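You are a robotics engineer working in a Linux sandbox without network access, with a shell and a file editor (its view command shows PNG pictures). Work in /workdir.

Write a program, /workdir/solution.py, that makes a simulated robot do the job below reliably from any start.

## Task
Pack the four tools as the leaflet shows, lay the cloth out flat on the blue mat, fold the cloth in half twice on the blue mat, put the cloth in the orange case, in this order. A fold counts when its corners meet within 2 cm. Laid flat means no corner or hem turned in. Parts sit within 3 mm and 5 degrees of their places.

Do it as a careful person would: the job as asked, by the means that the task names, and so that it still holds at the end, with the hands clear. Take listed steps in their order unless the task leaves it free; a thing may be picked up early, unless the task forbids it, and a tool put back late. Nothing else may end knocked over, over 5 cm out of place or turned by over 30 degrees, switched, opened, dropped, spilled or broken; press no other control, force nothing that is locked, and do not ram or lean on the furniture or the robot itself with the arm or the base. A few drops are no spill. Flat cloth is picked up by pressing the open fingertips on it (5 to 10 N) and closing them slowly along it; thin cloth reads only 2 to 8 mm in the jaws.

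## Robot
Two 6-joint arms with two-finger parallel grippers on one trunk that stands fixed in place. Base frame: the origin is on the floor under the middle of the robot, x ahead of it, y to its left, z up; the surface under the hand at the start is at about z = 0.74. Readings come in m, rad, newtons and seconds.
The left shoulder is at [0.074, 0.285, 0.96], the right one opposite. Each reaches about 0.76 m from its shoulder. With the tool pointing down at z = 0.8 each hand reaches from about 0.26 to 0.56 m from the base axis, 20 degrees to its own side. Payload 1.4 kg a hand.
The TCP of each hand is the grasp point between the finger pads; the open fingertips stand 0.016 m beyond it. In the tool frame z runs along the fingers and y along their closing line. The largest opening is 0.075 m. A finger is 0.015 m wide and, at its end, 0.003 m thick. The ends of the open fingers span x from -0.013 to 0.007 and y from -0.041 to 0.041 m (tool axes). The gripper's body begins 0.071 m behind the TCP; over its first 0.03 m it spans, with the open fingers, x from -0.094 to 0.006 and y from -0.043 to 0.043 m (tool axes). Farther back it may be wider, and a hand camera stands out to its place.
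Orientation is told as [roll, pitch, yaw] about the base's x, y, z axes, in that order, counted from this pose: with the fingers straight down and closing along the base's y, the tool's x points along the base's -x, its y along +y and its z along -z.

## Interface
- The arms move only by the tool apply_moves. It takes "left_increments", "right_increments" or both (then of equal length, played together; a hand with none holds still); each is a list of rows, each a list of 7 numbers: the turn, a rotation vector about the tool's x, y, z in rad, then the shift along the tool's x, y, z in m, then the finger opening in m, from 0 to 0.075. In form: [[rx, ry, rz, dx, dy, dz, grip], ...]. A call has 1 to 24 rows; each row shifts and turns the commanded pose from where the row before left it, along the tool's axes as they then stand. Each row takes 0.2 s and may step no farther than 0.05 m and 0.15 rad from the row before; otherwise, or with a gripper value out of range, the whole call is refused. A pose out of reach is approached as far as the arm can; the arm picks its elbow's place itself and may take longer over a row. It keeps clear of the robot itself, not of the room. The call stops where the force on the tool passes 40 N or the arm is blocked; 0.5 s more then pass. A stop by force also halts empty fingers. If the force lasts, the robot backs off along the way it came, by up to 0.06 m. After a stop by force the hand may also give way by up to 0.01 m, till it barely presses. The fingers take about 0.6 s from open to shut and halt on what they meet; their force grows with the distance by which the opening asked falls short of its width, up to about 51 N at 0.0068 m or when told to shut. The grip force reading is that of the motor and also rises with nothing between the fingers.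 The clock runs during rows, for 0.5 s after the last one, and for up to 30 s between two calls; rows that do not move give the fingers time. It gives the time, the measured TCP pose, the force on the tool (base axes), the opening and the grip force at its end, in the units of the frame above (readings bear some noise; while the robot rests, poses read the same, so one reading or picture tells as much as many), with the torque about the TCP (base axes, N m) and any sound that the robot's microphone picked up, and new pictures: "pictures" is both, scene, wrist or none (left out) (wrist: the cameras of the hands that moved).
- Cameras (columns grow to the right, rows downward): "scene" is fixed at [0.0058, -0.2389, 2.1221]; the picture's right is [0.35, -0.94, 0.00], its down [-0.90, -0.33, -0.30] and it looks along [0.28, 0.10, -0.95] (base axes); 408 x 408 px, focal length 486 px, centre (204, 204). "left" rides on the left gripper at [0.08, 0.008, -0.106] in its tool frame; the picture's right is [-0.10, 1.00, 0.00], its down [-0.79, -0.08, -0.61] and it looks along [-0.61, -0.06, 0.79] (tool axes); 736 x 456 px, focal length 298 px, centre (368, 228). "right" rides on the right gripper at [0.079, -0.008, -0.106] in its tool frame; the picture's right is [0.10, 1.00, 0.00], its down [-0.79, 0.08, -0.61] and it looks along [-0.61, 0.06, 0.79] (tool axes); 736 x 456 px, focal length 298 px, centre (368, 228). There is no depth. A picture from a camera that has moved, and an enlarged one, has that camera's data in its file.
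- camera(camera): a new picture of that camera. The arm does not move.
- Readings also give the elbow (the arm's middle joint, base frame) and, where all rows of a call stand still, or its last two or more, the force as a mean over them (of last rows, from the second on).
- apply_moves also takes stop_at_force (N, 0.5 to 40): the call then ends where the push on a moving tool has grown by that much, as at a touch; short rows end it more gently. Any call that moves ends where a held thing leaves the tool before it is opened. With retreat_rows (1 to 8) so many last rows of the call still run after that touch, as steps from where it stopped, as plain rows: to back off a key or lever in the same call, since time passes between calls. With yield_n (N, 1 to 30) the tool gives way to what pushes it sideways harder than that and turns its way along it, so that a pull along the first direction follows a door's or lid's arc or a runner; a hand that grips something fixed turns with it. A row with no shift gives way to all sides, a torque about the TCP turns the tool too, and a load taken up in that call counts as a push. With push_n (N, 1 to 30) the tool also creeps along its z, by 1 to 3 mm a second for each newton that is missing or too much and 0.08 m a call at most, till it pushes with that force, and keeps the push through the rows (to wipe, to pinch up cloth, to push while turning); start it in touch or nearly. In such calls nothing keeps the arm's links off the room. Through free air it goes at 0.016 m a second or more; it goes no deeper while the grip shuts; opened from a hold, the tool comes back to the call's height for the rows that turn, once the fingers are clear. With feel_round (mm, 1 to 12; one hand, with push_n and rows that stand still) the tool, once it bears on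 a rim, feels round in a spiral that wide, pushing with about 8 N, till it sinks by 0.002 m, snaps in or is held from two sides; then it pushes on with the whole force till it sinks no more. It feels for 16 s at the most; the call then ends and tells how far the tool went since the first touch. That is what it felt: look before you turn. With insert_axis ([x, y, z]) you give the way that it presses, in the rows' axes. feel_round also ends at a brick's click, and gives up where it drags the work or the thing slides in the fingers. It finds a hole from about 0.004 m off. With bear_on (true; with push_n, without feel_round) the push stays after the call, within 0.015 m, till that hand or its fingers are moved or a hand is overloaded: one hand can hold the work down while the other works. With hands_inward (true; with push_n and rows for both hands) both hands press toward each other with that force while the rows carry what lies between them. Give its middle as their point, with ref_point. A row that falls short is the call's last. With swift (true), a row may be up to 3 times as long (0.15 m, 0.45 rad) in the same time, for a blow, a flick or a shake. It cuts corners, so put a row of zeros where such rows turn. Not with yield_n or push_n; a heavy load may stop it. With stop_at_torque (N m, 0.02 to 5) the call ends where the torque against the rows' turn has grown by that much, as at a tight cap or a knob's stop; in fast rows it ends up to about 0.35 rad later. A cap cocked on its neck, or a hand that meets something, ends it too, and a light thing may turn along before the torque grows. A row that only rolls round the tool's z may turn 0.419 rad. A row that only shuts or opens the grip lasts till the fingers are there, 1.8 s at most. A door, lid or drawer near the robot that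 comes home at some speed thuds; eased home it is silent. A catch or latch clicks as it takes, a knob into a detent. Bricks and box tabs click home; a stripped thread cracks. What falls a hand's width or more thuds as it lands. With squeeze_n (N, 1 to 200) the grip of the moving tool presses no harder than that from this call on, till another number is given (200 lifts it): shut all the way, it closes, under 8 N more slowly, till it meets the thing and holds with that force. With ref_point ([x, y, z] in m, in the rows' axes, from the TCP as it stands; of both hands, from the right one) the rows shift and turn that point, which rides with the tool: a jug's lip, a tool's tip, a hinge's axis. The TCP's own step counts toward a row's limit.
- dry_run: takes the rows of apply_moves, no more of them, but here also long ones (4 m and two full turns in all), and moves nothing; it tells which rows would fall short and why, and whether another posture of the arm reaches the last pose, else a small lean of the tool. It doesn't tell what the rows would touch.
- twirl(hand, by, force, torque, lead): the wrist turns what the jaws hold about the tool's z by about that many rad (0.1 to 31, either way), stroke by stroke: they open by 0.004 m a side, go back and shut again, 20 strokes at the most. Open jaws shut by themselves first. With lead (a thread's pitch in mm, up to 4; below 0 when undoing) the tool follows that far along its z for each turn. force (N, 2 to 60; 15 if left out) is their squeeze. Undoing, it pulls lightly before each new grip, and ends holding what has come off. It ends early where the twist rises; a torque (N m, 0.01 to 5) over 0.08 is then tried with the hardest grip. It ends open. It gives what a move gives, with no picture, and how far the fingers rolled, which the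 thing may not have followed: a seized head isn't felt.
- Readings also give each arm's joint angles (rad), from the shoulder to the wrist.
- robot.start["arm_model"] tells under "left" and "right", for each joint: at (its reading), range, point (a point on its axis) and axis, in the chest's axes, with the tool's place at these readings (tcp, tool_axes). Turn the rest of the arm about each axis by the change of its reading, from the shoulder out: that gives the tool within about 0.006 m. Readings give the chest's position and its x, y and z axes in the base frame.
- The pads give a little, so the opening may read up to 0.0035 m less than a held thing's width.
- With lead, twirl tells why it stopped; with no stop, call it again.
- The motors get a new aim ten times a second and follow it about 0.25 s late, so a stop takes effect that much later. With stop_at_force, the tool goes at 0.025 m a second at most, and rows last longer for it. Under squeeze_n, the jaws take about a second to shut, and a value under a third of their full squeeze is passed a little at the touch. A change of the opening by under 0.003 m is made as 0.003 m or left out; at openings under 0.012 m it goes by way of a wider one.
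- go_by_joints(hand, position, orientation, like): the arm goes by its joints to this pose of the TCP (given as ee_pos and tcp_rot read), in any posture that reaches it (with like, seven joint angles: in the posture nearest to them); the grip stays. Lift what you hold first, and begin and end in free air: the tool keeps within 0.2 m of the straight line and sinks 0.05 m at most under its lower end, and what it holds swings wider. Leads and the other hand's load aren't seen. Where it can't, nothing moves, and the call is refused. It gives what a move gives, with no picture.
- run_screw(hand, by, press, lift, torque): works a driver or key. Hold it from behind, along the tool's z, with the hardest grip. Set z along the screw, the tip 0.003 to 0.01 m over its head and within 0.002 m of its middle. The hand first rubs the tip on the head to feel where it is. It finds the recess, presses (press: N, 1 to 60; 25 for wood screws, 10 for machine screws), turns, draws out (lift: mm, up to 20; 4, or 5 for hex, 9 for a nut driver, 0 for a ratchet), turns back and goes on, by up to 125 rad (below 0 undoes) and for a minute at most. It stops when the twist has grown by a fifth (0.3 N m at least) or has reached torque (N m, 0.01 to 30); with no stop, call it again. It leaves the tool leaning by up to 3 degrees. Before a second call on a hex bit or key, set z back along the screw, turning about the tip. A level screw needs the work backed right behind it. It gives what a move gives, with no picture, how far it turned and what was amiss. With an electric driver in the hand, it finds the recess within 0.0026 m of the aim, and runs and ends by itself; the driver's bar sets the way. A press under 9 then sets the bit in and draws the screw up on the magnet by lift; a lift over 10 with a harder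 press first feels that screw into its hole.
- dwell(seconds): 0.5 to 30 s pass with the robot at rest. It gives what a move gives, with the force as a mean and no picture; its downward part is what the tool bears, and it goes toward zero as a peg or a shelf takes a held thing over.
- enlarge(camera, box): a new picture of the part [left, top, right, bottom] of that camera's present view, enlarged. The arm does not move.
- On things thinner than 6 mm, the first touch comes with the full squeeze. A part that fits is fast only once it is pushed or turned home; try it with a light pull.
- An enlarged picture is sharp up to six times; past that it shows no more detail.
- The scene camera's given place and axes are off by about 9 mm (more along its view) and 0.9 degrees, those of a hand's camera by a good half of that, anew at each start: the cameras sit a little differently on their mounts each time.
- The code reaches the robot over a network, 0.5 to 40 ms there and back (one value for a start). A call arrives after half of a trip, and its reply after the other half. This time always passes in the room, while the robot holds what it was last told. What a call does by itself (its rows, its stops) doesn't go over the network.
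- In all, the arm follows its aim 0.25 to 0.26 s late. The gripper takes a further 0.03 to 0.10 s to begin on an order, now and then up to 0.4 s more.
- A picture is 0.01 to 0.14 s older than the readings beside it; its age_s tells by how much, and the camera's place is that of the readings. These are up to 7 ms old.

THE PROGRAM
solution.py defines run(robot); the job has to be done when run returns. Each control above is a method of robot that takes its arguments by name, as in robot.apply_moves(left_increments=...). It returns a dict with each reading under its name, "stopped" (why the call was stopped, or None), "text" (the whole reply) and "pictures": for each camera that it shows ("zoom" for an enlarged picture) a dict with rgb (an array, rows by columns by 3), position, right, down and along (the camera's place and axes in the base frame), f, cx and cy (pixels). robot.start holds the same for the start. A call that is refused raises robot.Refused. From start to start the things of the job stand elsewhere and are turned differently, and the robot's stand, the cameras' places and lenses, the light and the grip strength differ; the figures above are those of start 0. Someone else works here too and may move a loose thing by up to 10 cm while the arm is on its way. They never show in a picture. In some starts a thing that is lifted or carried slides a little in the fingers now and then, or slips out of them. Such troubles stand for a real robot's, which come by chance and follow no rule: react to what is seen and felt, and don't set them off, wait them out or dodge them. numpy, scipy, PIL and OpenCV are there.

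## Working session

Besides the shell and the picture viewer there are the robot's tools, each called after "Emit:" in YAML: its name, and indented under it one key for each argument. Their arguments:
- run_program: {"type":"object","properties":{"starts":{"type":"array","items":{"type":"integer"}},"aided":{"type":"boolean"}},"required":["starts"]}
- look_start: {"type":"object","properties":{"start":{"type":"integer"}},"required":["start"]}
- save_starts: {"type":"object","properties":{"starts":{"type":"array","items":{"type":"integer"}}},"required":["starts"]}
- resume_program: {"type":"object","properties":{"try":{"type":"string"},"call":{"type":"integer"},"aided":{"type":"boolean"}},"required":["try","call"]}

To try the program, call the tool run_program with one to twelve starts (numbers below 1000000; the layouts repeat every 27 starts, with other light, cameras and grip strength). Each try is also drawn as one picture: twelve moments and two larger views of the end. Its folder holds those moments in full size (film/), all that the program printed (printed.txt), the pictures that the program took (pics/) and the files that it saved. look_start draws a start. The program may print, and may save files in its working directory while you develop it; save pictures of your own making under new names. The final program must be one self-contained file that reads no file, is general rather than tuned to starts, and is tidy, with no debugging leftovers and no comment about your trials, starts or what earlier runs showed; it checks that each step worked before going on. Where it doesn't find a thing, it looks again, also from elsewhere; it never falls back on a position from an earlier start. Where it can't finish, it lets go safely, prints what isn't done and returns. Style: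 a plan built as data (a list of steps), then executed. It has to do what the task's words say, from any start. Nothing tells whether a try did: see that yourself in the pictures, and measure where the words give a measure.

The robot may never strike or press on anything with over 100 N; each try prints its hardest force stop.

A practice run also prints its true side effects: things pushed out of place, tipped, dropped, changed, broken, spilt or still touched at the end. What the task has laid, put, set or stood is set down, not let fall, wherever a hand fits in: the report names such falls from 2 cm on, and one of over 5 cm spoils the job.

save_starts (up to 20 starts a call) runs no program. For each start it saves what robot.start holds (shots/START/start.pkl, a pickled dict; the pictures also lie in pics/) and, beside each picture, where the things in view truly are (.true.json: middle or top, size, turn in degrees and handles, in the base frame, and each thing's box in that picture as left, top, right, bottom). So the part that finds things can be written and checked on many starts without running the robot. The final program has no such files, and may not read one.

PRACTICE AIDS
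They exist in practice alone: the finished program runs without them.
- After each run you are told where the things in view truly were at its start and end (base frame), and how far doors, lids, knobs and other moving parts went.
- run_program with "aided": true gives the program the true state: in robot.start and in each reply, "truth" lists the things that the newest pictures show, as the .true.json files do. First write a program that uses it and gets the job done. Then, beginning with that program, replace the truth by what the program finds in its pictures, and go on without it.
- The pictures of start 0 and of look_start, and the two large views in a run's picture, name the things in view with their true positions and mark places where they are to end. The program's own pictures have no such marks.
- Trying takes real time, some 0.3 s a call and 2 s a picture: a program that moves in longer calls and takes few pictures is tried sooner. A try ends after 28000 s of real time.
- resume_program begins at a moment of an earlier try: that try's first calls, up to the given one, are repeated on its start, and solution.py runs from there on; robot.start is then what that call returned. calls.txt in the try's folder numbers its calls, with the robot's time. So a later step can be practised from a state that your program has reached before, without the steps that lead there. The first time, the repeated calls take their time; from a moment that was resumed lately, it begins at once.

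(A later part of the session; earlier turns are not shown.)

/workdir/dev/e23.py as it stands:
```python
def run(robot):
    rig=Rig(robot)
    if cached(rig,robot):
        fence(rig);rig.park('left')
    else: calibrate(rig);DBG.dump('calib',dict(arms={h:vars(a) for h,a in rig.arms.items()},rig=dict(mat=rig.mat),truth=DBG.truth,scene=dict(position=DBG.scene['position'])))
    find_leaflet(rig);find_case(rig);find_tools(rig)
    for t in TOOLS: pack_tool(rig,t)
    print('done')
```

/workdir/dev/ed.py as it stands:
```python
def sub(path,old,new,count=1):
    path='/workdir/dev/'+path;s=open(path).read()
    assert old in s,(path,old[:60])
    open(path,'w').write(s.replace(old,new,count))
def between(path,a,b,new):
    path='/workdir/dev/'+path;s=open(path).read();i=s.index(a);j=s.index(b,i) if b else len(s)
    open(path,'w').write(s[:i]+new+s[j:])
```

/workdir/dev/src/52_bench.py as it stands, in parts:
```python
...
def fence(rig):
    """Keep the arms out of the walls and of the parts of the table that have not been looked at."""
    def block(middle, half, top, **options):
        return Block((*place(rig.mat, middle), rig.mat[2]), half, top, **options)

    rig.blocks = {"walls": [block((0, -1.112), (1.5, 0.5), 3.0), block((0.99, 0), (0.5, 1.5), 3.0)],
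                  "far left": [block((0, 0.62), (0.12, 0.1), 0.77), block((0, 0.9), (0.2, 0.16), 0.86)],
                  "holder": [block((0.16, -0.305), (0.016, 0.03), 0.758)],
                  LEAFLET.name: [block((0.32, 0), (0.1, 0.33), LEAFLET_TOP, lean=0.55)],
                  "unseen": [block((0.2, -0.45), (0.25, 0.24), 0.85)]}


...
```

```bash
cd /workdir/dev; cat src/40_rig.py src/30_arm.py
```

```text
# ------------------------------------------------------------------ motion

class Rig:
    """Moves and looks in true coordinates."""

    def __init__(self, robot):
        self.robot = robot
        self.arms = {hand: Arm(hand, robot.start) for hand in SIDE}
        self.mat = None
        self.poses, self.blocks, self.packed = {}, {}, []
        self.jammed = self.bumped = False
        DBG.start(self)  #dbg

    def take_in(self, reply):
        for arm in self.arms.values():
            arm.read(reply)

    def play(self, tracks, **options):
        """One call of rows that lead through tracks; tell whether all of them ran."""
        ways = {hand: [(*self.arms[hand].command, self.arms[hand].grip)] + track for hand, track in tracks.items()}
        rows = {hand + "_increments": [np.r_[log_rot(R0.T @ R), R0.T @ (p - p0), np.clip(grip, 0, OPEN)].round(7).tolist()
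                                       for (p0, R0, _), (p, R, grip) in zip(way, way[1:])] for hand, way in ways.items()}
        reply = self.robot.apply_moves(pictures="none", **rows, **options)
        self.take_in(reply)
        shortfalls = {key.split()[0]: str(note) for key, note in reply.items() if "out of reach" in key}
        notes = " ".join([reply["stopped"] or "", *shortfalls.values()])
        last = min(map(int, re.findall(r"row (\d+)", notes)), default=24)
        for hand, way in ways.items():
            arm = self.arms[hand]
            (p0, R0, _), (p, R, arm.grip) = way[:max(last, 1) + 1][-2:]
            short = re.search(r"short by ([\d.]+) m", shortfalls.get(hand, ""))
            share = min(float(short[1]) / (norm(p - p0) + 1e-9), 1) if short else 0
            arm.command = arm.reading if reply["stopped"] else (p + share * (p0 - p), R @ exp_rot(share * log_rot(R.T @ R0)))
            arm.adrift |= bool(notes.strip())
        self.jammed, self.bumped = "other arm" in notes, "outside" in notes or "force" in notes
        return not notes.strip()

    def follow(self, tracks, rest=0, **options):
        """Follow lists of (reading position, reading axes, opening), one list a hand; tell whether all of it ran."""
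        tracks = {hand: track + track[-1:] * rest for hand, track in tracks.items()}
        return all(self.play({hand: track[first:first + 24] for hand, track in tracks.items()}, **options)
                   for first in range(0, len(next(iter(tracks.values()))), 24))

    def recover(self):
        """After a call that was cut short, in free air: part jammed arms, and tell the robot where its aim is taken to be."""
        if self.jammed:
            self.follow({hand: [(arm.command[0] + [0.0, 0.02 * SIDE[hand], 0.008], arm.command[1], arm.grip)]
                         for hand, arm in self.arms.items()})
        for hand, arm in self.arms.items():
            if arm.adrift:
                p, R = arm.command
                try:
                    self.take_in(self.robot.go_by_joints(hand=hand, position=p.tolist(), like=arm.angles,
                                                         orientation=Rotation.from_matrix(R @ DOWN).as_euler("xyz").tolist()))
                    arm.adrift = False
                except self.robot.Refused as refusal:
                    DBG.log("!! refused", refusal)  #dbg
                    continue

    def trace(self, stops, step=0.035, rows=1, **options):
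        """Take hands straight from stop to stop; each maps a hand to its true (position, axes, opening or None)."""
        tracks = {hand: [] for hand in stops[0]}
        last = {hand: (*self.arms[hand].command, self.arms[hand].grip) for hand in tracks}
        for stop in stops:
            ways, count = {}, rows
            for hand, (p, R, grip) in stop.items():
                before, q = last[hand], self.arms[hand].joints_for(np.asarray(p, float), R)
                if joint_room(q) < -0.02:
                    raise Trouble("a pose is out of the %s arm's reach" % hand)
                last[hand] = (*forward(hand, q)[:2], before[2] if grip is None else grip)
                shift, turn = last[hand][0] - before[0], log_rot(before[1].T @ last[hand][1])
                ways[hand] = before, shift, turn, last[hand][2] - before[2]
                count = max(count, int(np.ceil(max(norm(shift) / step, norm(turn) / 0.14))))
            for hand, ((p, R, grip), shift, turn, widening) in ways.items():
                tracks[hand] += [(p + u * shift, R @ exp_rot(u * turn), grip + u * widening)
                                 for u in np.linspace(0, 1, count + 1)[1:]]
        return self.follow(tracks, **options)

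    def go(self, hand, p, R, grip=None, **options):
        return self.trace([{hand: (p, R, grip)}], **options)

    def set_grip(self, hand, grip, rows=1, **options):
        arm = self.arms[hand]
        return self.follow({hand: [(*arm.command, width) for width in np.linspace(arm.grip, grip, rows + 1)[1:]]},
                           **options)

    def nudge(self, hand, shift, rows):
        """Shift a hand's command, which keeps the offset at which the soft arm follows it."""
        arm = self.arms[hand]
        return self.follow({hand: [(arm.command[0] + share * shift, arm.command[1], arm.grip)
                                   for share in np.linspace(0, 1, rows + 1)[1:]]}, rest=1)

    def settle(self, poses, within=0.0008, tries=4):
        """Correct the commands till the hands truly rest at their poses."""
        for _ in range(tries):
            tracks = {}
            for hand, (p, R) in poses.items():
                arm = self.arms[hand]
                shift, turn = p - arm.pose[0], log_rot(R @ arm.pose[1].T)
                DBG.log("settle", hand, np.round(shift * 1000, 1), np.round(np.degrees(turn), 1))  #dbg
                if norm(shift) > within or norm(turn) > 20 * within:
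                    share = min(0.9, 0.03 / (norm(shift) + 1e-9), 0.1 / (norm(turn) + 1e-9))
                    tracks[hand] = [(arm.command[0] + share * shift, exp_rot(share * turn) @ arm.command[1], arm.grip)]
            if not tracks:
                break
            self.follow(tracks)

    def look(self, hand, window=None, learn=True):
        """A picture from a hand's camera, placed by the arm's model and, where it shows, by the mat."""
        arm = self.arms[hand]
        if window is None:
            picture = self.robot.camera(camera=hand)["pictures"][hand]
        else:
            picture = self.robot.enlarge(camera=hand, box=[int(round(b)) for b in window])["pictures"]["zoom"]
        view = View(picture, arm.gain)
        view.p, view.R, slopes = arm.camera(arm.q, arm.travel)
        other = self.arms[OTHER[hand]]
        links = [centre + box(*[(-radius, radius)] * 3) * 0.8 for centre, radius in zip(other.balls, BALL_RADII)]
        solids = arm.solids(False) + other.solids(True) + links[len(HAND_BALLS):] + [PLATFORM]
        view.blocked = grown(view.shadow(solids), view.f / 45)
        if learn and window is None and self.mat is not None:
            before = view.p, view.R  #dbg
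            evidence = register(view, self.mat, slopes @ arm.spread @ slopes.T + 2 * VIEW_SPREAD)
            DBG.log("register", hand, evidence is not None, np.round((view.p - before[0]) * 1000, 1), np.round(np.degrees(log_rot(view.R @ before[1].T)), 2))  #dbg
            if evidence:
                arm.learn(view, evidence)
        DBG.view(hand, view, picture)  #dbg
        return view

    def room(self, pose, balls, opening, blocks):
        """The least gap between an arm, in each of many postures, and some blocks."""
        p, R, count, gap = pose[0], pose[1], len(HAND_BALLS), np.ones(len(balls))
        for block in blocks:
            gaps = block.distance(balls[:, :-3]) - BALL_RADII[:-3]
            of_hand = gaps[:, :count].min(1)
            near = of_hand < 0.025 + opening / 2
            of_hand[near] = block.distance(carried(hand_points(round(opening * 1000)), p[near], R[near])).min(1)
            gap = np.min([gap, of_hand, gaps[:, count:].min(1)], 0)
        return gap

    def gaps(self, postures, opening, skip=(), commands=None):
        """For many postures of one arm or both: each arm's room, and the gap between the arms.

        The robot keeps clear of itself where it reckons its commanded postures to be, so those gaps count too.
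        """
        found, balls, count = [], {}, len(HAND_BALLS)
        blocks = BODY + [block for name, some in self.blocks.items() if name not in skip for block in some]
        for hand, arm in self.arms.items():
            pose = arm.true_pose(np.reshape(postures.get(hand, arm.q), (-1, 6)))
            reckoned = forward(hand, np.reshape((commands or postures).get(hand, arm.q), (-1, 6)))
            true, told = balls[hand] = np.array([link_balls(*pose), link_balls(*reckoned)])
            if hand in postures:
                own = np.concatenate([told[:, -6:], reckoned[2][:, :1], reckoned[2][:, :1] - 0.08 * UP], 1)
                found.append(np.min([ball_gap(told[:, :count], own, BALL_RADII[:count, None] + 0.045),
                                     carried(HAND_CORNERS, *pose[:2])[..., 2].min(1) - MAT_Z + 0.008,
                                     self.room(pose, true, opening, blocks), self.room(reckoned, told, opening, BODY)], 0))
                if arm.load is not None and not skip:
                    load = carried(arm.load, *pose[:2])
                    found.append(np.min([block.distance(load) for block in blocks] + [load[..., 2] - TABLE_Z - 0.018], (0, 2)))
        if not set(skip) & set(SIDE):
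            found.append(ball_gap(*balls.values(), BALL_RADII[:, None] + BALL_RADII).min(0))
        return np.stack(found, -1).reshape(next(iter(postures.values())).shape[:-1] + (-1,))

    def lack(self, postures, opening, skip=(), gap=0.018, slack=0.07, commands=None):
        """How much postures lack room or reach: zero if they have plenty, one if they have none to spare."""
        reach = np.stack([joint_room(q) for q in (commands or postures).values()], -1)
        gaps = self.gaps(postures, opening, skip, commands)
        return norm(np.maximum(1 - np.concatenate([gaps / gap, reach / slack], -1), 0))

    def posed(self, wishes, last=None, opening=0.0, **options):
        """Poses for {hand: (fingertips, attitude)} that have room, with attitudes near these and the last ones.

        Gives the poses by hand, and how much they lack room.
        """
        tips, wanted = (np.array(values, float) for values in zip(*wishes.values()))
        last = np.array([attitude((last[hand] if last else self.arms[hand].pose)[1]) for hand in wishes])
        last[:, 0] = wanted[:, 0] + wrap(last[:, 0] - wanted[:, 0])

        def poses(angles):
            axes = aim(*parts(angles))
            return {hand: (tips[k] - TIP * axes[..., k, :, 2], axes[..., k, :, :]) for k, hand in enumerate(wishes)}

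        def lack(angles):
            return self.lack({hand: self.arms[hand].joints_for(*pose) for hand, pose in poses(angles).items()},
                             opening, **options)

        def cost(angles):
            return ((angles - wanted) ** 2 + 0.5 * (angles - last) ** 2).sum((1, 2)) + 6 * lack(angles) ** 2

        best = minimise(cost, np.linspace(wanted, last, 4), 0.3)
        return poses(best), lack(best)

    def carry(self, stops, grip=None, skip=(), **options):
        """Take hands through stops of {hand: (fingertips, attitude)}, leaning and turning them where room needs it."""
        goals, poses = [], None
        for stop in stops:
            poses, lack = self.posed(stop, poses, max(grip or 0, *(self.arms[hand].grip for hand in stop)), skip=skip)
            if lack > 0.7: DBG.log("tight", round(lack, 2), {h: (np.round(g[0], 3).tolist(), np.round(np.degrees(attitude(g[1]))).tolist(), round(joint_room(self.arms[h].joints_for(*g)), 2)) for h, g in poses.items()}, np.round(self.gaps({h: self.arms[h].joints_for(*g) for h, g in poses.items()}, 0), 3))  #dbg
            if lack > 1.5:
                raise Trouble("the arms have no room for a move")
            goals.append({hand: (*pose, grip) for hand, pose in poses.items()})
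        for _ in range(3):
            if self.trace(goals, **options):
                return
            self.recover()
            away = [sum(norm(p - self.arms[hand].pose[0]) for hand, (p, _, _) in goal.items()) for goal in goals]
            goals = goals[min(int(np.argmin(away)) + 1, len(goals) - 1):]
        raise Trouble("the arms were stopped on their way")

    def shift(self, hands, *steps, **options):
        """Move fingertips to offsets from where they are, keeping the hands' attitudes where there is room."""
        now = {hand: (self.arms[hand].tip, attitude(self.arms[hand].pose[1])) for hand in hands}
        self.carry([{hand: (tip + step, angles) for hand, (tip, angles) in now.items()} for step in steps], **options)

    def viewpoint(self, hand, points, distances, upright=1.0, away_from=(), lowest=0.84, count=4000):
        """A tool pose from which the hand's camera sees points well, from other directions than the given eyes."""
        arm = self.arms[hand]
        points = np.asarray(points, float)
        middle = points.mean(0)
        lens_p, lens_R = arm.lens()
        draw = np.random.default_rng(len(away_from)).uniform
        heading = bearing(middle - shoulder(hand)) + draw(-1.0, 1.0, count)
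        angles = np.c_[heading, -draw(-0.5, 1.2, count), draw(-1.3, 1.3, count) * draw(0, 1, count)]
        axes = Rotation.from_euler("ZYZ", angles).as_matrix() @ DOWN
        camera = View({"rgb": np.zeros((456, 736, 3)), "f": 297.6, "cx": 368, "cy": 228, "position": lens_p,
                       **dict(zip(("right", "down", "along"), lens_R.T))}, 1.0)
        camera.blocked = grown(camera.shadow(finger_solids(arm.grip) + HAND_BODY), 12)
        spot = lens_p + unit(camera.sight(draw((200, 30), (536, 260), (count, 2))) @ lens_R.T) * draw(
            *distances, (count, 1))
        tcp = middle - np.einsum("nij,nj->ni", axes, spot)
        eyes = tcp + axes @ lens_p
        pixels = camera.pixels(np.einsum("nji,nmj->nmi", axes, points - tcp[:, None]))
        seen = camera.free(pixels) & ((pixels > 12) & (pixels < camera.size - 12)).all(-1)
        rays = unit(points - eyes[:, None])
        ledge = (PLATFORM[-1, 2] - eyes[:, None, 2]) / np.minimum(rays[..., 2], -1e-3)
        seen &= (eyes[:, None, 0] + ledge * rays[..., 0] > PLATFORM[-1, 0] + 0.01) | (points[:, 2] > PLATFORM[-1, 2])
        for centre, radius in zip(self.arms[OTHER[hand]].balls, BALL_RADII):
            depth = np.einsum("nmi,ni->nm", rays, centre - eyes)
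            seen &= (norm(centre - eyes)[:, None] ** 2 - depth ** 2 > radius ** 2) | (depth < 0)
        score = (4 * seen.mean(1) + 2 * upright * -rays[..., 2].mean(1) - 0.5 * norm(eyes - middle) / distances[1]
                 - 0.3 * norm(tcp - arm.pose[0]) - 0.1 * np.abs(angles[:, 2]))
        for eye in away_from:
            score += 2 * np.minimum(norm(unit(eyes - middle) - unit(eye - middle)), 0.5)
        postures = arm.joints_for(tcp, axes)
        order = [i for i in np.argsort(-score) if tcp[i, 2] > lowest and eyes[i, 0] > 0.2 and joint_room(postures[i]) > 0.05]
        for first in range(0, len(order), 100):
            some = np.array(order[first:first + 100])
            for i in some[self.gaps({hand: postures[some]}, arm.grip).min(1) > 0.03]:
                DBG.log("viewpoint", hand, np.round(tcp[i], 2), np.round(angles[i], 2), seen[i].mean())  #dbg
                return tcp[i], axes[i]
        raise Trouble("no place to look from")

    def route(self, goals, opening):
        """Postures, by step and hand, that lead through free air to the goals' poses; None if no way is found."""
        arms = [self.arms[hand] for hand in goals]
        start = np.array([inverse(arm.hand, *arm.command) for arm in arms])
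        end = np.array([arm.joints_for(np.asarray(p, float), R) for arm, (p, R, _) in zip(arms, goals.values())])

        def way(detours, count):
            bends = np.maximum(1 - 3 * np.abs(np.linspace(0, 1, count)[:, None] - [1 / 3, 2 / 3]), 0)
            return np.linspace(start, end, count) + np.einsum("ck,...khj->...chj", bends, detours)

        def spare(postures):
            """How far each step is from having too little room, which may be less near a tight start or end."""
            by_hand = dict(zip(goals, np.moveaxis(postures, -2, 0)))
            heights = [self.arms[hand].true_pose(q)[0][..., 2:] - MAT_Z - 0.035 for hand, q in by_hand.items()]
            gaps = np.concatenate([self.gaps(by_hand, opening), joint_room(postures) / 2, *heights], -1)
            run = 0.04 * np.cumsum(np.abs(np.diff(postures, axis=-3, prepend=postures[..., :1, :, :])).max((-1, -2)), -1)
            need = np.minimum(gaps[..., :1, :] + run[..., None], gaps[..., -1:, :] + (run[..., -1:] - run)[..., None])
            return (gaps - np.minimum(need, 0.025) + 0.004).min(-1), gaps.min(-1)

        def cost(detours):
            postures = way(detours, 22)
            length = norm(np.diff(postures, axis=1) * [1.5, 1.5, 1.5, 1, 1, 0.7]).max(-1).sum(-1)
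            return length + 60 * np.maximum(-spare(postures)[0], 0).sum(-1)

        best = np.zeros((2,) + start.shape)
        if spare(way(best, 40))[0].min() < 0:
            lifts = np.array([[inverse(arm.hand, forward(arm.hand, q)[0] + 0.03 * UP, forward(arm.hand, q)[1]) - q
                               for arm, q in zip(arms, postures)] for postures in (start, end)]).clip(-0.2, 0.2)
            waits = np.array([start - end, end - start]) / 3
            seeds = [high * lifts + waits * np.reshape(wait, (2, 1, 1)) for high in (0, 1.5, 3, 5)
                     for wait in itertools.product((0, 1), repeat=2)]
            for spread in (0.15, 0.5):
                best = minimise(cost, seeds + [best], spread, rounds=4, count=40)
                if spare(way(best, 40))[0].min() > -0.006:
                    break
        postures = way(best, 121)
        margin, gaps = spare(postures)
        DBG.log("travel", list(goals), round(np.abs(best).max(), 2), round(margin.min(), 3), round(gaps.min(), 3))  #dbg
        return postures if margin.min() > -0.012 and gaps.min() > min(0.003, gaps[[0, -1]].min() - 0.006) else None

    def travel(self, goals, rest=0, parking=False):
        """Take hands through free air to their true (position, axes, opening or None), keeping clear of things."""
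        grips = {hand: self.arms[hand].grip if grip is None else grip for hand, (_, _, grip) in goals.items()}
        for attempt in range(3):
            self.recover()
            postures = self.route(goals, max(*grips.values(), *(self.arms[hand].grip for hand in goals)))
            if postures is None:
                idle = [hand for hand in SIDE if not self.arms[hand].holding and (len(goals) == 2 or hand not in goals)]
                if attempt >= len(idle) or parking:
                    break
                self.park(idle[attempt])
                continue
            poses = [forward(hand, postures[:, k])[:2] for k, hand in enumerate(goals)]
            picked = [0]
            for i in range(1, len(postures)):
                if i + 1 == len(postures) or any(
                        norm(p[i + 1] - p[picked[-1]]) > 0.046 or norm(log_rot(R[picked[-1]].T @ R[i + 1])) > 0.145
                        for p, R in poses):
                    picked.append(i)
            if self.follow({hand: [(p[i], R[i], grips[hand]) for i in picked[1:]] for hand, (p, R) in zip(goals, poses)},
                           rest=rest):
                return
            if self.bumped and not self.jammed:
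                break
        raise Trouble("no clear way for the %s arm" % " and ".join(goals))

    def park(self, hand):
        y = 0.42 if hand == "left" else -0.3 if self.mat is None else max(self.mat[1] - 0.48, -0.42)
        self.travel({hand: (np.array([0.3, y, 1.0]), aim(0.2 * SIDE[hand], 0.3), None)}, parking=True)

    def survey(self, hand, points, distances, **options):
        self.travel({hand: (*self.viewpoint(hand, points, distances, **options), None)}, rest=1)
        return self.look(hand)


# ------------------------------------------------------------- calibration

OFFSET, SAG, BASE_SHIFT, BASE_TURN, MOUNT_SHIFT, MOUNT_TURN = (
    slice(0, 6), slice(6, 12), slice(12, 15), slice(15, 18), slice(18, 21), slice(21, 24))
MODEL_MEAN = np.r_[np.zeros(6), np.radians([0, 0.05, 0.1, 0.22, 0.3, 0]), 0, 0, 0, 0, -0.017, 0, np.zeros(6)]
MODEL_SPREAD = np.r_[np.radians([1, 1, 1, 2.5, 2.5, 3]), np.radians([0.01, 0.05, 0.15, 0.2, 0.4, 0.05]),
                     0.025, 0.025, 0.008, 0.006, 0.006, 0.04, [0.006] * 3, [0.008] * 3]
VIEW_SPREAD = np.diag(np.r_[[0.0006] * 3, [0.002] * 3] ** 2)
STIFFNESS = np.array([80, 80, 80, 12, 12, 12.0])
PLAY_BY_TRAVEL = np.radians([-0.12, 0, 0, 0, -0.04, -0.05])
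PLAY_BY_WEIGHT = np.radians([0, 0, 0, 0.12, 0.09, 0.1])


class Arm:
    """One arm: its readings, its command, and a model of where its hand and camera truly are."""

    def __init__(self, hand, start):
        self.hand = hand
        self.model = MODEL_MEAN.copy()
        self.spread = np.diag(MODEL_SPREAD ** 2)
        self.sightings = []
        self.load = None
        self.travel = np.zeros(6)
        self.q = None
        self.read(start)
        self.command, self.adrift = self.reading, False
        self.grip = min(self.opening, OPEN)
        camera = View(start["pictures"][hand])
        self.gain = camera.gain
        p, R = self.reading
        self.mount = R.T @ (camera.p - p), R.T @ camera.R

    def read(self, reply):
        hand = self.hand
        self.reading = (np.array(reply[hand + "_ee_pos"], float),
                        Rotation.from_euler("xyz", reply[hand + "_tcp_rot"]).as_matrix() @ DOWN)
        self.angles = [float(angle) for angle in reply[hand + "_joint angles"]]
        q = inverse(hand, *self.reading)
        if joint_room(q) < -0.05:
            q = np.delete(self.angles, 2)
        if self.q is not None:
            self.travel = np.clip(self.travel + (q - self.q) / 0.003, -1, 1)
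        self.q = q
        self.opening = reply[hand + "_opening"]
        self.force = np.array(reply.get(hand + "_mean force", reply[hand + "_contact_force"]), float)

    def slack(self, q, travel):
        torque = gravity_torque(self.hand, q)
        return (self.model[OFFSET] + self.model[SAG] * torque + PLAY_BY_TRAVEL * travel
                + PLAY_BY_WEIGHT * np.tanh(torque / 0.05))

    def true_pose(self, q, travel=0):
        p, R, points, axes = forward(self.hand, q + self.slack(q, travel))
        turn, base = exp_rot(self.model[BASE_TURN]), shoulder(self.hand)
        shift = base + self.model[BASE_SHIFT] - turn @ base
        return p @ turn.T + shift, turn @ R, points @ turn.T + shift, axes @ turn.T

    @property
    def pose(self):
        return self.true_pose(self.q, self.travel)[:2]

    def joints_for(self, p, R):
        """The joint readings at which the hand truly has a pose."""
        turn, base = exp_rot(self.model[BASE_TURN]), shoulder(self.hand)
        q = inverse(self.hand, base + (p - base - self.model[BASE_SHIFT]) @ turn, turn.T @ R)
        return q - self.slack(q - self.model[OFFSET], 0)

    def strained(self, q, force):
        """The posture to command so that the soft arm, held up in the posture q, pushes with its fingertips."""
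        p, R, points, axes = forward(self.hand, q)
        return q + np.cross(axes, (p + TIP * R[..., 2])[..., None, :] - points) @ force / STIFFNESS

    def pressing(self, p, R, newtons, sideways=(0.0, 0.0)):
        return self.true_pose(self.strained(self.joints_for(p, R), at(sideways, -newtons)))[:2]

    @property
    def holding(self):
        return self.grip == 0 and self.opening > 0.0006

    @property
    def tip(self):
        p, R = self.pose
        return p + TIP * R[:, 2]

    @property
    def balls(self):
        return link_balls(*self.true_pose(self.q))

    def solids(self, with_camera):
        p, R = self.pose
        return [s @ R.T + p for s in finger_solids(self.opening) + HAND_BODY + HAND_CAMERA * with_camera]

    def lens(self):
        """The camera's place and axes in the tool frame."""
        return self.mount[0] + self.model[MOUNT_SHIFT], exp_rot(self.model[MOUNT_TURN]) @ self.mount[1]

    def camera(self, q, travel):
        """The camera's true pose and the slopes of that pose by the model's values."""
        p, R, points, axes = self.true_pose(q, travel)
        lens_p, lens_R = self.lens()
        eye = p + R @ lens_p
        slopes = np.zeros((6, len(self.model)))
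        slopes[:, OFFSET] = np.hstack([np.cross(axes, eye - points), axes]).T
        slopes[:, SAG] = slopes[:, OFFSET] * gravity_torque(self.hand, q)
        slopes[:3, BASE_SHIFT] = np.eye(3)
        slopes[:, BASE_TURN] = np.hstack([np.cross(np.eye(3), eye - points[0]), np.eye(3)]).T
        slopes[:3, MOUNT_SHIFT] = slopes[3:, MOUNT_TURN] = R
        return eye, R @ lens_R, slopes

    def learn(self, view, evidence):
        """Take in a view that was registered on the mat."""
        information, gradient = evidence
        soften = np.linalg.inv(np.eye(6) + information @ VIEW_SPREAD)
        self.sightings.append((self.q, self.travel, view.p, view.R, soften @ information, soften @ gradient))
        self.refit()

    def refit(self):
        for _ in range(3):
            normal = np.diag(MODEL_SPREAD ** -2.0)
            pull = normal @ (self.model - MODEL_MEAN)
            for q, travel, seen_p, seen_R, information, gradient in self.sightings:
                p, R, slopes = self.camera(q, travel)
                gap = np.r_[p - seen_p, log_rot(R @ seen_R.T)]
                normal += slopes.T @ information @ slopes
                pull += slopes.T @ (information @ gap + gradient)
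            self.spread = np.linalg.inv(normal)
            self.model = self.model - self.spread @ pull
```

```bash
cd /workdir/dev; cat src/50_things.py src/05_dbg.py; cat q10.py; cat tools.py | sed -n 1,200p | cut -c1-220
```

```text
# -------------------------------------------------- the tools and their case

FLOOR_Z, FOAM_Z, RIM_Z = 0.744, 0.772, 0.776
STANDING = np.diag([0.02, 0.02, 0.0005, 0.001, 0.001, 0.5])
LYING = np.diag([0.02, 0.02, 0.002, 0.03, 0.03, 0.5])


def disc(radius):
    return radius * along(np.linspace(0, 2 * np.pi, 24, endpoint=False))


def prism(ring, low, high, taper=1.0):
    return np.vstack([at(ring, low), at(taper * ring, high)])


def rounded(solid, radius):
    return (solid[:, None] + radius * unit(box(*[(-1, 0, 1)] * 3))).reshape(-1, 3)


def standing(spot, yaw, z=TABLE_Z):
    return at(spot, z), rot_z(yaw)


def is_upright(pose):
    return pose[1][2, 2] > 0.9


def chained(first, second):
    """The pose that second, given in the frame of the pose first, has in the frame that first is given in."""
    return first[0] + turned(first[1], second[0]), first[1] @ second[1]


def inverted(pose):
    R = pose[1].swapaxes(-1, -2)
    return -turned(R, pose[0]), R


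def beyond_hull(pixels, corners):
    """How far pixels lie outside the convex hull of some corners."""
    hull = corners[cv2.convexHull(corners.astype(np.float32), returnPoints=False)[:, 0]]
    normals = -left_of(unit(np.roll(hull, -1, 0) - hull))
    return (pixels @ normals.T - (hull * normals).sum(1)).max(1)


class Shape:
    """A thing that is known by its colour.

    Each of its layers, from the bottom up, tells whether it has that colour, and shows where all its solids show.
    It stands at about one of its yaws, or lies in about one of its rests.
    """

    def __init__(self, name, colour, shade, layers, yaws, marks=None):
        self.name, self.colour, self.shade, self.layers, self.yaws = name, colour, np.array(shade, float), layers, yaws
        self.painted = [solids[0] for coloured, *solids in layers if coloured]
        self.marks, self.rests = self.painted if marks is None else marks, []

    def beyond(self, view, pixels, pose):
        """How far pixels lie outside the coloured part."""
        distance = np.full(len(pixels), 1e3)
        for coloured, *solids in self.layers:
            solids = [np.maximum(carried(solid, *pose), [-9, -9, view.level]) for solid in solids]
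            gap = np.max([beyond_hull(pixels, view.pixels(solid)) for solid in solids], 0)
            distance = np.minimum(distance, gap) if coloured else np.maximum(distance, -gap)
        return distance

    def border(self, view):
        """The pixels at which the colour ends."""
        points, normals = outline(view.mask(self.colour) & ~view.blocked, 2, holes=True)
        offsets = np.arange(-3, 3.1, 0.5)
        line = points[:, None] + offsets[:, None] * normals[:, None]
        shift, _ = steepest(view.sample(view.rgb, line) @ self.shade, offsets)
        return (points + shift[:, None] * normals)[view.free(line).all(1)]

    def fit(self, views, pose, spread, reach=8.0):
        """The pose near a given one that fits the views best; the columns of spread are likely twists from it."""
        def moved(shares):
            twist = spread @ shares
            return pose[0] + twist[:3], exp_rot(twist[3:]) @ pose[1]

        def misfit(shares):
            return np.concatenate([self.beyond(view, border, moved(shares)) for view, border in zip(views, borders)])

        borders = [self.border(view) for view in views]
        borders = [border[np.abs(self.beyond(view, border, pose)) < 2.5 * reach] for view, border in zip(views, borders)]
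        shares, prior = np.zeros(spread.shape[1]), np.eye(spread.shape[1])
        for scale in np.r_[np.geomspace(reach, 0.8, 8), 0.8, 0.8]:
            errors = misfit(shares)
            slopes = np.array([misfit(shares + 0.02 * way) - errors for way in prior]).T / 0.02
            weights = 1 / (1 + (errors / scale) ** 2) ** 2 / (2 * scale) ** 2
            shares -= np.linalg.solve(slopes.T @ (slopes * weights[:, None]) + prior, slopes.T @ (weights * errors) + shares)
        return moved(shares)

    def match(self, views, pose):
        """How well the colour covers what it should in each view and nothing near it, from zero to one."""
        scores = []
        for view in views:
            corners = view.pixels(carried(np.vstack(self.painted), *pose))
            low, high = np.clip([corners.min(0) - 4, corners.max(0) + 4], 0, view.size)
            pixels = box(*np.linspace(low, high, 90).T, (0,))[:, :2]
            distance, seen = self.beyond(view, pixels, pose), view.sample(view.mask(self.colour), pixels) > 0.5
            near = view.free(pixels) & (distance < 8) & (np.abs(distance) > 0.7)
            scores.append((near & seen & (distance < 0)).sum() / max((near & (seen | (distance < 0))).sum(), 60))
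        return np.array(scores)

    def locate(self, views, spots, stance, spread):
        """The best pose like a stance near one of many spots, and how well it matches from the best side to the worst."""
        def colour_at(points, spots):
            points = carried(points, *stance) + at(spots, TABLE_Z)[:, None]
            return np.mean([view.sample(view.mask(self.colour), view.pixels(points)) for view in views], 0)

        middles = np.concatenate([np.tile(mark.mean(0), (len(mark[::1 + len(mark) // 12]), 1)) for mark in self.marks])
        offsets = np.concatenate([mark[::1 + len(mark) // 12] for mark in self.marks]) - middles
        near, size = spots[colour_at(np.unique(middles, axis=0), spots).max(1) > 0.3 / len(views)], norm(offsets).max()
        if not len(near):
            return None, np.zeros(len(views))
        votes = (colour_at(middles + 0.55 * offsets, near) - colour_at(middles + 1.4 * offsets + 0.008 * unit(offsets), near)).mean(1)
        best = (votes > votes.max() - 0.05) & (norm(near - near[votes.argmax()]) < 0.08)
        pose = chained(standing(near[best].mean(0), 0.0), stance)
        for reach in size * np.array([400, 130, 30]):
            slid = [(pose[0] + shift * at(pose[1][:, 0], 0.0), pose[1]) for shift in np.linspace(-1, 1, 5) * reach / 700]
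            pose = self.fit(views, max(slid, key=lambda pose: self.match(views, pose).sum()), spread, 4 + reach)
        return pose, np.sort(self.match(views, pose))[::-1]

    def find(self, views, spots):
        """The thing's pose near one of many spots, or None if it is not seen well from two sides."""
        found = [self.locate(views, spots, standing((0, 0), yaw, 0.0), STANDING) for yaw in self.yaws]
        if max(scores[1] for _, scores in found) < 0.75:
            found += [(pose, 0.85 * scores) for pose, scores in (self.locate(views, spots, rest, LYING) for rest in self.rests)]
        pose, scores = max(found, key=lambda candidate: candidate[1].sum())
        DBG.log("find", self.name, pose and (np.round(scores, 2), round(pose[1][2, 2], 1), DBG.off(self.name, pose)))  #dbg
        return pose if scores[0] > 0.65 and scores[1] > 0.55 else None


class Tool(Shape):
    """A tool whose foot is its frame's origin and whose longer side lies along x.

    Its body is made of rounded boxes (half length, half breadth, radius, top); it is gripped at a height where it
    has the given length and breadth. The pocket is its place in the case.
    """

    def __init__(self, name, colour, shade, layers, body, height, widths, pocket):
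        self.round = widths[0] == widths[1]
        super().__init__(name, colour, shade, layers, [0.0] if self.round else np.radians([0, 45, 90, 135]))
        self.body, self.height, self.widths = body, height, widths
        self.pocket = standing(pocket, 0.0, FLOOR_Z - TABLE_Z)
        self.solids = [prism(disc(r) if r else rectangle((x, y)), 0.0, top) for x, y, r, top in body]
        self.points = np.vstack([LATTICE @ box((-x - r, x + r), (-y - r, y + r), (0, top)) for x, y, r, top in body])
        for roll, yaw in itertools.product([np.pi / 2, 0.0][:2 - self.round], np.arange(8) * np.pi / 4):
            R = rot_z(yaw) @ rot_y(np.pi / 2) @ rot_z(roll)
            self.rests.append((-(self.points @ R[2]).min() * UP - height * R[:, 2], R))

    def blocks(self, pose):
        p, R = pose
        if is_upright(pose):
            return [Block((*p[:2], bearing(R[:, 0])), (x, y), p[2] + top, radius=r) for x, y, r, top in self.body]
        points = carried(self.points, *pose)
        half = np.ptp(points @ rot_z(bearing(R[:, 2])), axis=0)[:2] / 2
        return [Block((*points.mean(0)[:2], bearing(R[:, 2])), half, points[:, 2].max())]


TOOLS = [
    Tool("screen spray", is_navy, (0, -1.5, 1),
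         [(True, prism(disc(0.0173), 0.0295, 0.0675)), (False, prism(disc(0.0172), 0.0675, 0.082, 0.55)),
          (True, prism(disc(0.0094), 0.082, 0.1055))],
         [(0, 0, 0.0175, 0.08), (0, 0, 0.0095, 0.106)], 0.056, (0.034, 0.034), (0.1397, 0.0777)),
    Tool("module puller", is_red, (1, -1, 0),
         [(True, prism(rectangle((0.0085, 0.0058)), 0.0144, 0.047)),
          (True, rounded(prism(rectangle((0.0257, 0.0053)), 0.051, 0.060), 0.004))],
         [(0.025, 0.016, 0, 0.014), (0.03, 0.0095, 0, 0.064)], 0.056, (0.060, 0.018), (0.1397, 0.0194)),
    Tool("dusting brush", is_green, (-1, 1, 0),
         [(True, prism(rectangle((0.020, 0.006)), 0.0, 0.0575)), (False, prism(rectangle((0.0205, 0.0065)), 0.0575, 0.09))],
         [(0.0205, 0.0065, 0, 0.09)], 0.058, (0.041, 0.013), (0.1397, -0.0338)),
    Tool("pocket torch", is_purple, (0, -1, 1),
         [(True, prism(disc(0.010), 0.030, 0.080)), (False, prism(disc(0.0058), 0.080, 0.084))],
         [(0, 0, 0.013, 0.084)], 0.062, (0.020, 0.020), (0.1397, -0.0795)),
]

# The case's origin lies under the middle of its free floor; its foam insert lies toward +x.
CASE = Shape("service case", is_orange, (1, 0, -1),
             [(True, box((-0.106, 0.180), (-0.106, 0.106), (0.0, 0.036))),
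              (False, box((0.102, 0.176), (-0.102, 0.102), (0.004, 0.032)), box((-0.102, 0.176), (-0.102, 0.102), (0.036,)))],
             np.radians([-20, 0, 20]), [prism(disc(0.12), 0.004, 0.004)])
CASE_WALLS = (((0.037, 0.104), (0.143, 0.002), RIM_Z), ((0.037, -0.104), (0.143, 0.002), RIM_Z),
              ((-0.104, 0), (0.002, 0.106), RIM_Z), ((0.178, 0), (0.002, 0.106), RIM_Z), ((0.139, 0), (0.037, 0.102), FOAM_Z))

# The leaflet is known by the orange drawings on its leaning face.
LEAFLET_HALF, LEAFLET_TOP, LEAFLET_LEAN = (0.0965, 0.21), 1.005, 0.61
LEAFLET = Shape("case leaflet", is_orange, (1, 0, -1), [
    (True, np.array([[rise * np.sin(LEAFLET_LEAN) - LEAFLET_HALF[0], y, rise * np.cos(LEAFLET_LEAN)] for y, rise in drawing]))
    for drawing in (((-0.163, 0.020), (-0.090, 0.020), (-0.092, 0.093), (-0.166, 0.093)),
                    ((0.092, 0.053), (0.047, 0.096), (-0.040, 0.083), (0.023, 0.025)),
                    ((0.210, 0.195), (0.190, 0.218), (0.125, 0.212), (0.166, 0.175)))], np.radians([-10, 0, 10]))


np.set_printoptions(legacy='1.25',suppress=True,linewidth=200)
import pickle as _pickle, time as _time, json as _json
def _freeze(o):
    if isinstance(o,dict): return {k:_freeze(v) for k,v in o.items()}
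    if type(o) in(list,tuple): return type(o)(_freeze(v) for v in o)
    if globals().get(type(o).__name__) is type(o) and hasattr(o,'__dict__'): return {'__cls__':type(o).__name__,**_freeze(vars(o))}
    return o
def _thaw(o):
    if isinstance(o,dict):
        d={k:_thaw(v) for k,v in o.items()}
        if '__cls__' in d:
            c=globals()[d.pop('__cls__')];x=c.__new__(c);vars(x).update(d);return x
        return d
    if type(o) in(list,tuple): return type(o)(_thaw(v) for v in o)
    return o
class _Proxy:
    def __init__(s,r): s._r=r; s.start=r.start; s.Refused=r.Refused
    def __getattr__(s,n):
        f=getattr(s._r,n)
        def g(**k):
            t=_time.time(); r=f(**k); DBG.n+=1; DBG.real+=_time.time()-t
            if r.get('truth'):
                for x in r['truth']: DBG.truth[x['name']]=x
            if 'time_s' in r: DBG.t=r['time_s']
            odd=[f'{a}: {r[a]}' for a in r if 'out of reach' in a or 'sound' in a or 'heard' in a]
            if r.get('stopped'): odd.append('STOP '+r['stopped'])
            if odd and n!='dry_run': DBG.log('!!',*odd)
            return r
        return g
class _Dbg:
    f=None;n=0;t=0;real=0;truth={};k=0;t0=_time.time()
    def start(s,rig):
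        s.rig=rig; s.raw=rig.robot; s.scene=getattr(s,'scene',None) or rig.robot.start['pictures']['scene']; rig.robot=_Proxy(rig.robot); s.f=open('dbg.txt','w')
        for x in rig.robot.start.get('truth') or []: s.truth[x['name']]=x
    def log(s,*a):
        print(f'[{s.n} {s.t:.0f}s {_time.time()-s.t0:.0f}r]',*a,file=s.f,flush=True)
    def view(s,hand,v,pic):
        a=s.rig.arms.get(hand)
        d=dict(hand=hand,n=s.n,p=v.p,R=v.R,f=v.f,centre=v.centre,gain=v.gain,mat=s.rig.mat,truth=dict(s.truth))
        if a: d.update(pose=a.pose,lens=a.lens(),opening=a.opening,q=a.q,model=a.model,poses={h:(b.pose,b.opening) for h,b in s.rig.arms.items()})
        _pickle.dump(d,open(f'v{s.n:04d}.pkl','wb')); v.n=s.n
    def off(s,name,pose):
        t=s.truth.get(name)
        if not t or 'blue mat' not in s.truth: return ''
        p,R=pose;c=np.array([0.037,0,0.018]) if name=='service case' else np.array([0,0,t['size'][2]/2]);m=s.rig.mat;q=p+R@c
        q=place((0,0,-m[2]),q-[m[0],m[1],0])+[*s.truth['blue mat']['top'][:2],0];yaw=np.degrees(bearing(R[:,0])-m[2])-t['yaw']-90*(name!='dusting brush')
        return f"off {np.round((q-t['centre'])*1000,1)} {wrap(yaw,180)*(name[-5:] not in 'spray torch'):.1f}"
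    def shape(s,v,shape,pose):
        g=np.indices(v.size//2).reshape(2,-1).T*2.0;m=(shape.beyond(v,g,pose)<0).reshape(v.size//2).T;im=np.clip(v.rgb*1.5,0,255)[::2,::2].copy();im[m&~grown(m,-1)]=255;im[v.blocked[::2,::2]]*=0.5
        s.image(shape.name[-4:],im)
    def rel(s,name):
        t=s.truth.get(name);c=s.truth.get('service case')
        return f"true {np.round((np.array(t['centre'])-c['centre']+[0.037,0,0.014-t['size'][2]/2])*1000).astype(int)} yaw {t['yaw']} tilt {t['tilt']}" if t and c else ''
    def cloth(s,tag):
        c=s.truth.get('cloth')
        if c: s.log('cloth',tag,(np.array(c['own_corners'])*1000).round().astype(int).tolist(),c['lies_open'],c['top_z'])
    def image(s,name,im):
        cv2.imwrite(f'd{s.n:04d}_{name}.jpg',np.clip(im,0,255).astype(np.uint8)[...,::-1] if im.ndim==3 else np.clip(im,0,255).astype(np.uint8),[cv2.IMWRITE_JPEG_QUALITY,90])
    def dump(s,name,obj): _pickle.dump(_freeze(obj),open(f'{name}{s.n:04d}.pkl','wb'))
    def checkpoint(s,**extra):
        s.rig.robot.dwell(seconds=0.5)
        st=dict(arms={h:vars(a) for h,a in s.rig.arms.items()},rig={k:v for k,v in vars(s.rig).items() if k not in('robot','arms','reply')},n=s.n,t=s.t,extra=extra,truth=s.truth,scene=dict(position=s.scene['position']))
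        _pickle.dump(_freeze(st),open(f'state{s.n:04d}.pkl','wb')); s.log('checkpoint',s.n,*extra)
    def resume(s,robot,path):
        st=_thaw(_pickle.load(open(path,'rb')));rig=Rig.__new__(Rig);vars(rig).update(st['rig']);rig.robot=robot;rig.jammed=False;rig.arms={}
        for h,d in st['arms'].items(): rig.arms[h]=Arm.__new__(Arm);rig.arms[h].adrift=False;vars(rig.arms[h]).update(d)
        rig.blocks={k:b if type(b) is list else [b] for k,b in rig.blocks.items()};vars(rig).setdefault('poses',{});vars(rig).setdefault('packed',[]);[vars(a).setdefault('load',None) for a in rig.arms.values()]
        s.truth=st['truth'];s.n=st['n'];s.scene=st['scene'];s.start(rig)
        return rig,st['extra']
DBG=_Dbg()

def _guard(f):
    def run(robot):
        try: f(robot)
        except Exception as e:
            import traceback;DBG.log(traceback.format_exc());print('EXC',repr(e)[:100],[x.lineno for x in traceback.extract_tb(e.__traceback__)])
    return run
def where(e):
    import traceback;return [f'{x.name}:{x.lineno}' for x in traceback.extract_tb(e.__traceback__)][1:]
from tools import *
num=lambda s:np.array([float(x) for x in re.findall(r'-?\d+\.?\d*',s)])
PK={'spray':(140.5,77.7),'uller':(140.5,19.3),'brush':(140.3,-34),'torch':(140.6,-79.7)}
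for r in runs(int(sys.argv[1])):
    first=False
    for l in open(rundir(r)+'/dbg.txt'):
        if not l.startswith('['): continue
        n=l[1:].split()[0];l=l.split('] ',1)[1]
        if l.startswith('find service'): sv=num(l.split('off')[1])
        if l.startswith('grip '): name=l.split()[2][-5:];att=num(l.split('[')[1])[:2];first=True;H=[];k=0
        if l.startswith('seen'): seen=num(l.split('off')[1])
        if l.startswith('held'): H.append(num(l.split('off')[0]))
        if l.startswith('case ['): cs=num(l.split('off')[1]);cm=num(l)[0]
        if l.startswith('over'):
            k+=1
            if first:
                o=num(l.split('off')[1]);G=np.array(H);out=f"{r[-3:]} {n:>3} {name} t{att[1]:3.0f} survey {sv[:3]} view {cs[:3]} {cm} tool {o[:3]} dheld {G[:,1:4].sum(0).round(1)} {G[:,5].sum():.1f} ERR {(o[4:6]-PK[name]).round()} tilt {o[-1]:.0f}";first=False;print(re.sub(' +',' ',out))
import glob,pickle,json,os,re,sys
from sol import *
from mont import mont
np.set_printoptions(precision=3,suppress=True,linewidth=160)
def rundir(r): return r if r.startswith('/') else '/workdir/runs/'+r.replace('_s','_start').replace('starttart','start')
def picfile(run,n):
    ns=viewnums(run);f=sorted(glob.glob(f'{rundir(run)}/pics/*.png'),key=lambda x:int(os.path.basename(x).split('_')[0]));return f[len(f)-len(ns)+ns.index(n)]
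def viewnums(run): return sorted(int(x[-8:-4]) for x in glob.glob(f'{rundir(run)}/v????.pkl'))
def raw(run,n): return cv2.imread(picfile(run,n))
def getview(run,n):
    d=pickle.load(open(f'{rundir(run)}/v{n:04d}.pkl','rb'));f=picfile(run,n);j=json.load(open(f[:-4]+'.json'));j['rgb']=cv2.imread(f)[:,:,::-1]
    v=View(j,d['gain']);v.p,v.R=d['p'],d['R'];v.d=d;v.n=n
    return v
def show(ims,cols,name='m1',scale=1):
    o=mont([np.clip(i,0,255).astype(np.uint8) for i in ims],cols)
    if scale!=1: o=cv2.resize(o,None,fx=scale,fy=scale,interpolation=cv2.INTER_AREA if scale<1 else cv2.INTER_CUBIC)
    cv2.imwrite(f'/workdir/dev/{name}.png',o)
def ortho(v,x0,x1,y0,y1,z,res):
    X,Y=np.meshgrid(np.arange(x1,x0,-res),np.arange(y1,y0,-res),indexing='ij')
    return v.sample(v.rgb,v.pixels(at(np.dstack([X,Y]),z)))[...,::-1].copy()
def fit(im,w=736,h=456):
    s=min(w/im.shape[1],h/im.shape[0]);im=cv2.resize(im,None,fx=s,fy=s,interpolation=cv2.INTER_AREA if s<1 else cv2.INTER_CUBIC)
    return cv2.copyMakeBorder(im,0,max(0,h-im.shape[0]),0,max(0,w-im.shape[1]),0)[:h,:w]
def checkpoints(run): return sorted(int(x[-8:-4]) for x in glob.glob(f'{rundir(run)}/state????.pkl'))
def topview(run,n,c=None,half=0.26,res=0.0013,z=0.745):
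    v=getview(run,n);t=v.d['truth'].get('cloth');c=v.d['mat'] if c is None else c
    im=np.ascontiguousarray(ortho(v,c[0]-half,c[0]+half,c[1]-half,c[1]+half,z,res))
    if t:
        for k,p in enumerate(t['own_corners']): u=(int((c[1]+half-p[1])/res),int((c[0]+half-p[0])/res));cv2.circle(im,u,2,(0,0,255),-1);cv2.putText(im,str(k),u,0,0.5,(0,0,255),1)
    cv2.putText(im,f'{run[-7:]} {n}',(2,14),0,0.5,(255,255,255),1);return im
def log(run,pat='.',skip='register|travel|viewp|settle',w=190):
    for l in open(rundir(run)+'/dbg.txt').read().splitlines():
        if re.search(pat,l) and not re.search(skip,l):
            l=re.sub(r'\[(\d+) \d+s \d+r\]',r'\1',l).replace(', ',' ').replace("'",'').replace('stopped in row','').replace('; the commanded pose is now the measured one','');l=re.sub(r' +',' ',l);l=re.sub(r'(?<!\d)0\.',
DBG.dump=lambda *a:None
DBG.log=lambda *a:None
def fullview(run,n):
    v=getview(run,n);d=v.d;h=d['hand'];sol=[]
    for k,((p,R),o) in d['poses'].items():
        sol+=[s@R.T+p for s in finger_solids(o)+HAND_BODY+HAND_CAMERA*(k!=h)]
    v.blocked=grown(v.shadow(sol+[PLATFORM]),v.f/45);return v
def drawsheet(run,S,n,c=None,half=0.26,res=0.0019,corners=True):
    c=S.middle if c is None else c;im=topview(run,n,c,half,res)
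    px=lambda p:np.round(np.c_[(c[1]+half-np.atleast_2d(p)[:,1])/res,(c[0]+half-np.atleast_2d(p)[:,0])/res]).astype(np.int32)
    cv2.polylines(im,[px(S.rim)],True,(0,0,0),1)
    for u in px(S.hidden) if len(S.hidden) else []: cv2.circle(im,tuple(u),1,(255,0,255))
    for k in S.corners() if corners else []:
        u=px(k.point)[0];good=k.flaw<1;cv2.circle(im,tuple(u),4,(0,255,0) if good else (255,255,255),1)
        if k.flaw<2: cv2.putText(im,f'{k.flaw:.1f}',tuple(u+[4,12]),0,0.4,(255,255,255),1)
        if good:
            for s in k.stretches: cv2.line(im,tuple(u),tuple(px(s[-1])[0]),(0,255,0),1)
    return im
def sheets(run): return sorted(int(x[-8:-4]) for x in glob.glob(f'{rundir(run)}/sheet????.pkl'))
def sheetpic(run,n,half=0.26,res=0.0019,k=-1):
    d=pickle.load(open(f'{rundir(run)}/sheet{n:04d}.pkl','rb'));V=[fullview(run,i) for i in d['views']]
    return drawsheet(run,Sheet(V),d['views'][k],half=half,res=res)
def finalsheets(run):
    S=sheets(run);C=checkpoints(run);return [S[0] if len(S)<2 or S[1]-S[0]>6 else S[1]]+[max(s for s in S if s<c) for c in C]
def seqpics(run,n=8,half=0.26,res=0.0024):
    ims=[]
    for s in finalsheets(run)[:n]:
        try: ims.append(sheetpic(run,s,half,res))
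        except Exception as e: print(run,s,e)
    return ims+[ims[0]*0]*(n-len(ims))
def brief(run):
    o=[]
    for l in open(rundir(run)+'/dbg.txt'):
        if not l.startswith('['): continue
        n=l[1:].split()[0];l=l.split('] ',1)[-1].strip()
        if l.startswith('PINCH'): o.append('P'+''.join(m[0]+('+' if float(m[1])>0.0006 else '-') for m in re.findall(r"'(l|r)\w+': \(([\d.]+)",l)))
        elif l.startswith('hem'): o.append(l[4:])
        elif l.startswith('span'): o.append(l[:9])
        elif l.startswith('TROUB'): o.append(l[8:].split('[')[0])
        elif l.startswith('checkp'): o.append(f'|{n}|')
        elif l.startswith('!!'): o.append('!'+('slip' if 'left the tool' in l else 'arm' if 'other arm' in l else 'far' if 'out of reach' in l else l[3:60]))
    print(run[-7:],' '.join(o))
def brief(run):
    o=[]
    for l in open(rundir(run)+'/dbg.txt'):
        if not l.startswith('['): continue
        n=l[1:].split()[0];l=l.split('] ',1)[-1].strip()
        if l.startswith('PINCH'): o.append('P'+''.join(m[0]+('+' if float(m[1])>0.0006 else '-') for m in re.findall(r"'(l|r)\w+': \(([\d.]+)",l)))
        elif l.startswith('edge ['): o.append('E'+('+' if l.endswith(' 1.0') else '-'))
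        elif l.startswith('apex'): o.append('apex'+l.split()[1][1:])
        elif l.startswith('cloth rel'): o.append('r'+l.split()[-2][1:])
        elif l.startswith('cloth stro'): o.append('s'+l.split()[-2][1:])
        elif l.startswith('TROUB'): o.append(l[8:].split('[')[0].replace('the ',''))
        elif l.startswith('checkp'): o.append(f'|{n}|')
        elif l.startswith('FLAT'): o.append('FLAT')
        elif l.startswith('!!'): o.append('!'+('slip' if 'left the tool' in l else 'arm' if 'other arm' in l else 'far' if 'out of reach' in l else l[3:60]))
    print(run[-7:],' '.join(o))
def runs(k): return sorted((os.path.basename(x) for x in glob.glob(f'/workdir/runs/{k:03d}_*')),key=lambda x:int(x.split('start')[1]))
def seg(r,a,b,w=200,skip='register|viewp|settle|travel'):
    print('---',r)
    for l in open(rundir(r)+'/dbg.txt').read().splitlines():
        m=re.match(r'\[(\d+) \d+s \d+r\] (.*)',l)
        if m and a<=int(m[1])<=b and not re.match(skip,m[2]):
            print(m[1],re.sub(r'(?<!\d)0\.','.',re.sub(' +',' ',m[2].replace(', ',' ').replace("'",'')))[:w])

def around(r,k=6,after=1,maxn=2,first=0,pat='TROUBLE',skip='register|viewp|travel'):
    L=[l for l in open(rundir(r)+'/dbg.txt').read().splitlines() if l.startswith('[') and not re.search(skip,l)]
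    I=[i for i,l in enumerate(L) if re.search(pat,l)][first:first+maxn];print('---',r);last=-1
    for i in I:
        for j in range(max(i-k,last+1),min(i+after,len(L))): print(re.sub(r'(?<!\d)0\.','.',re.sub(' +',' ',re.sub(r'\[(\d+) \d+s \d+r\]',r'\1',L[j]).replace(', ',' ').replace("'",'')))[:170]);last=j
```

```bash
cd /workdir/dev; python - <<'E'
from ed import *
sub('src/52_bench.py','(0.016, 0.03), 0.758','(0.022, 0.034), 0.758')
E
python build.py x0.py e23.py; timeout 500 python mock.py 10 2>&1 | tail -5
```

```text
done
10 sim 118 cpu 17
```

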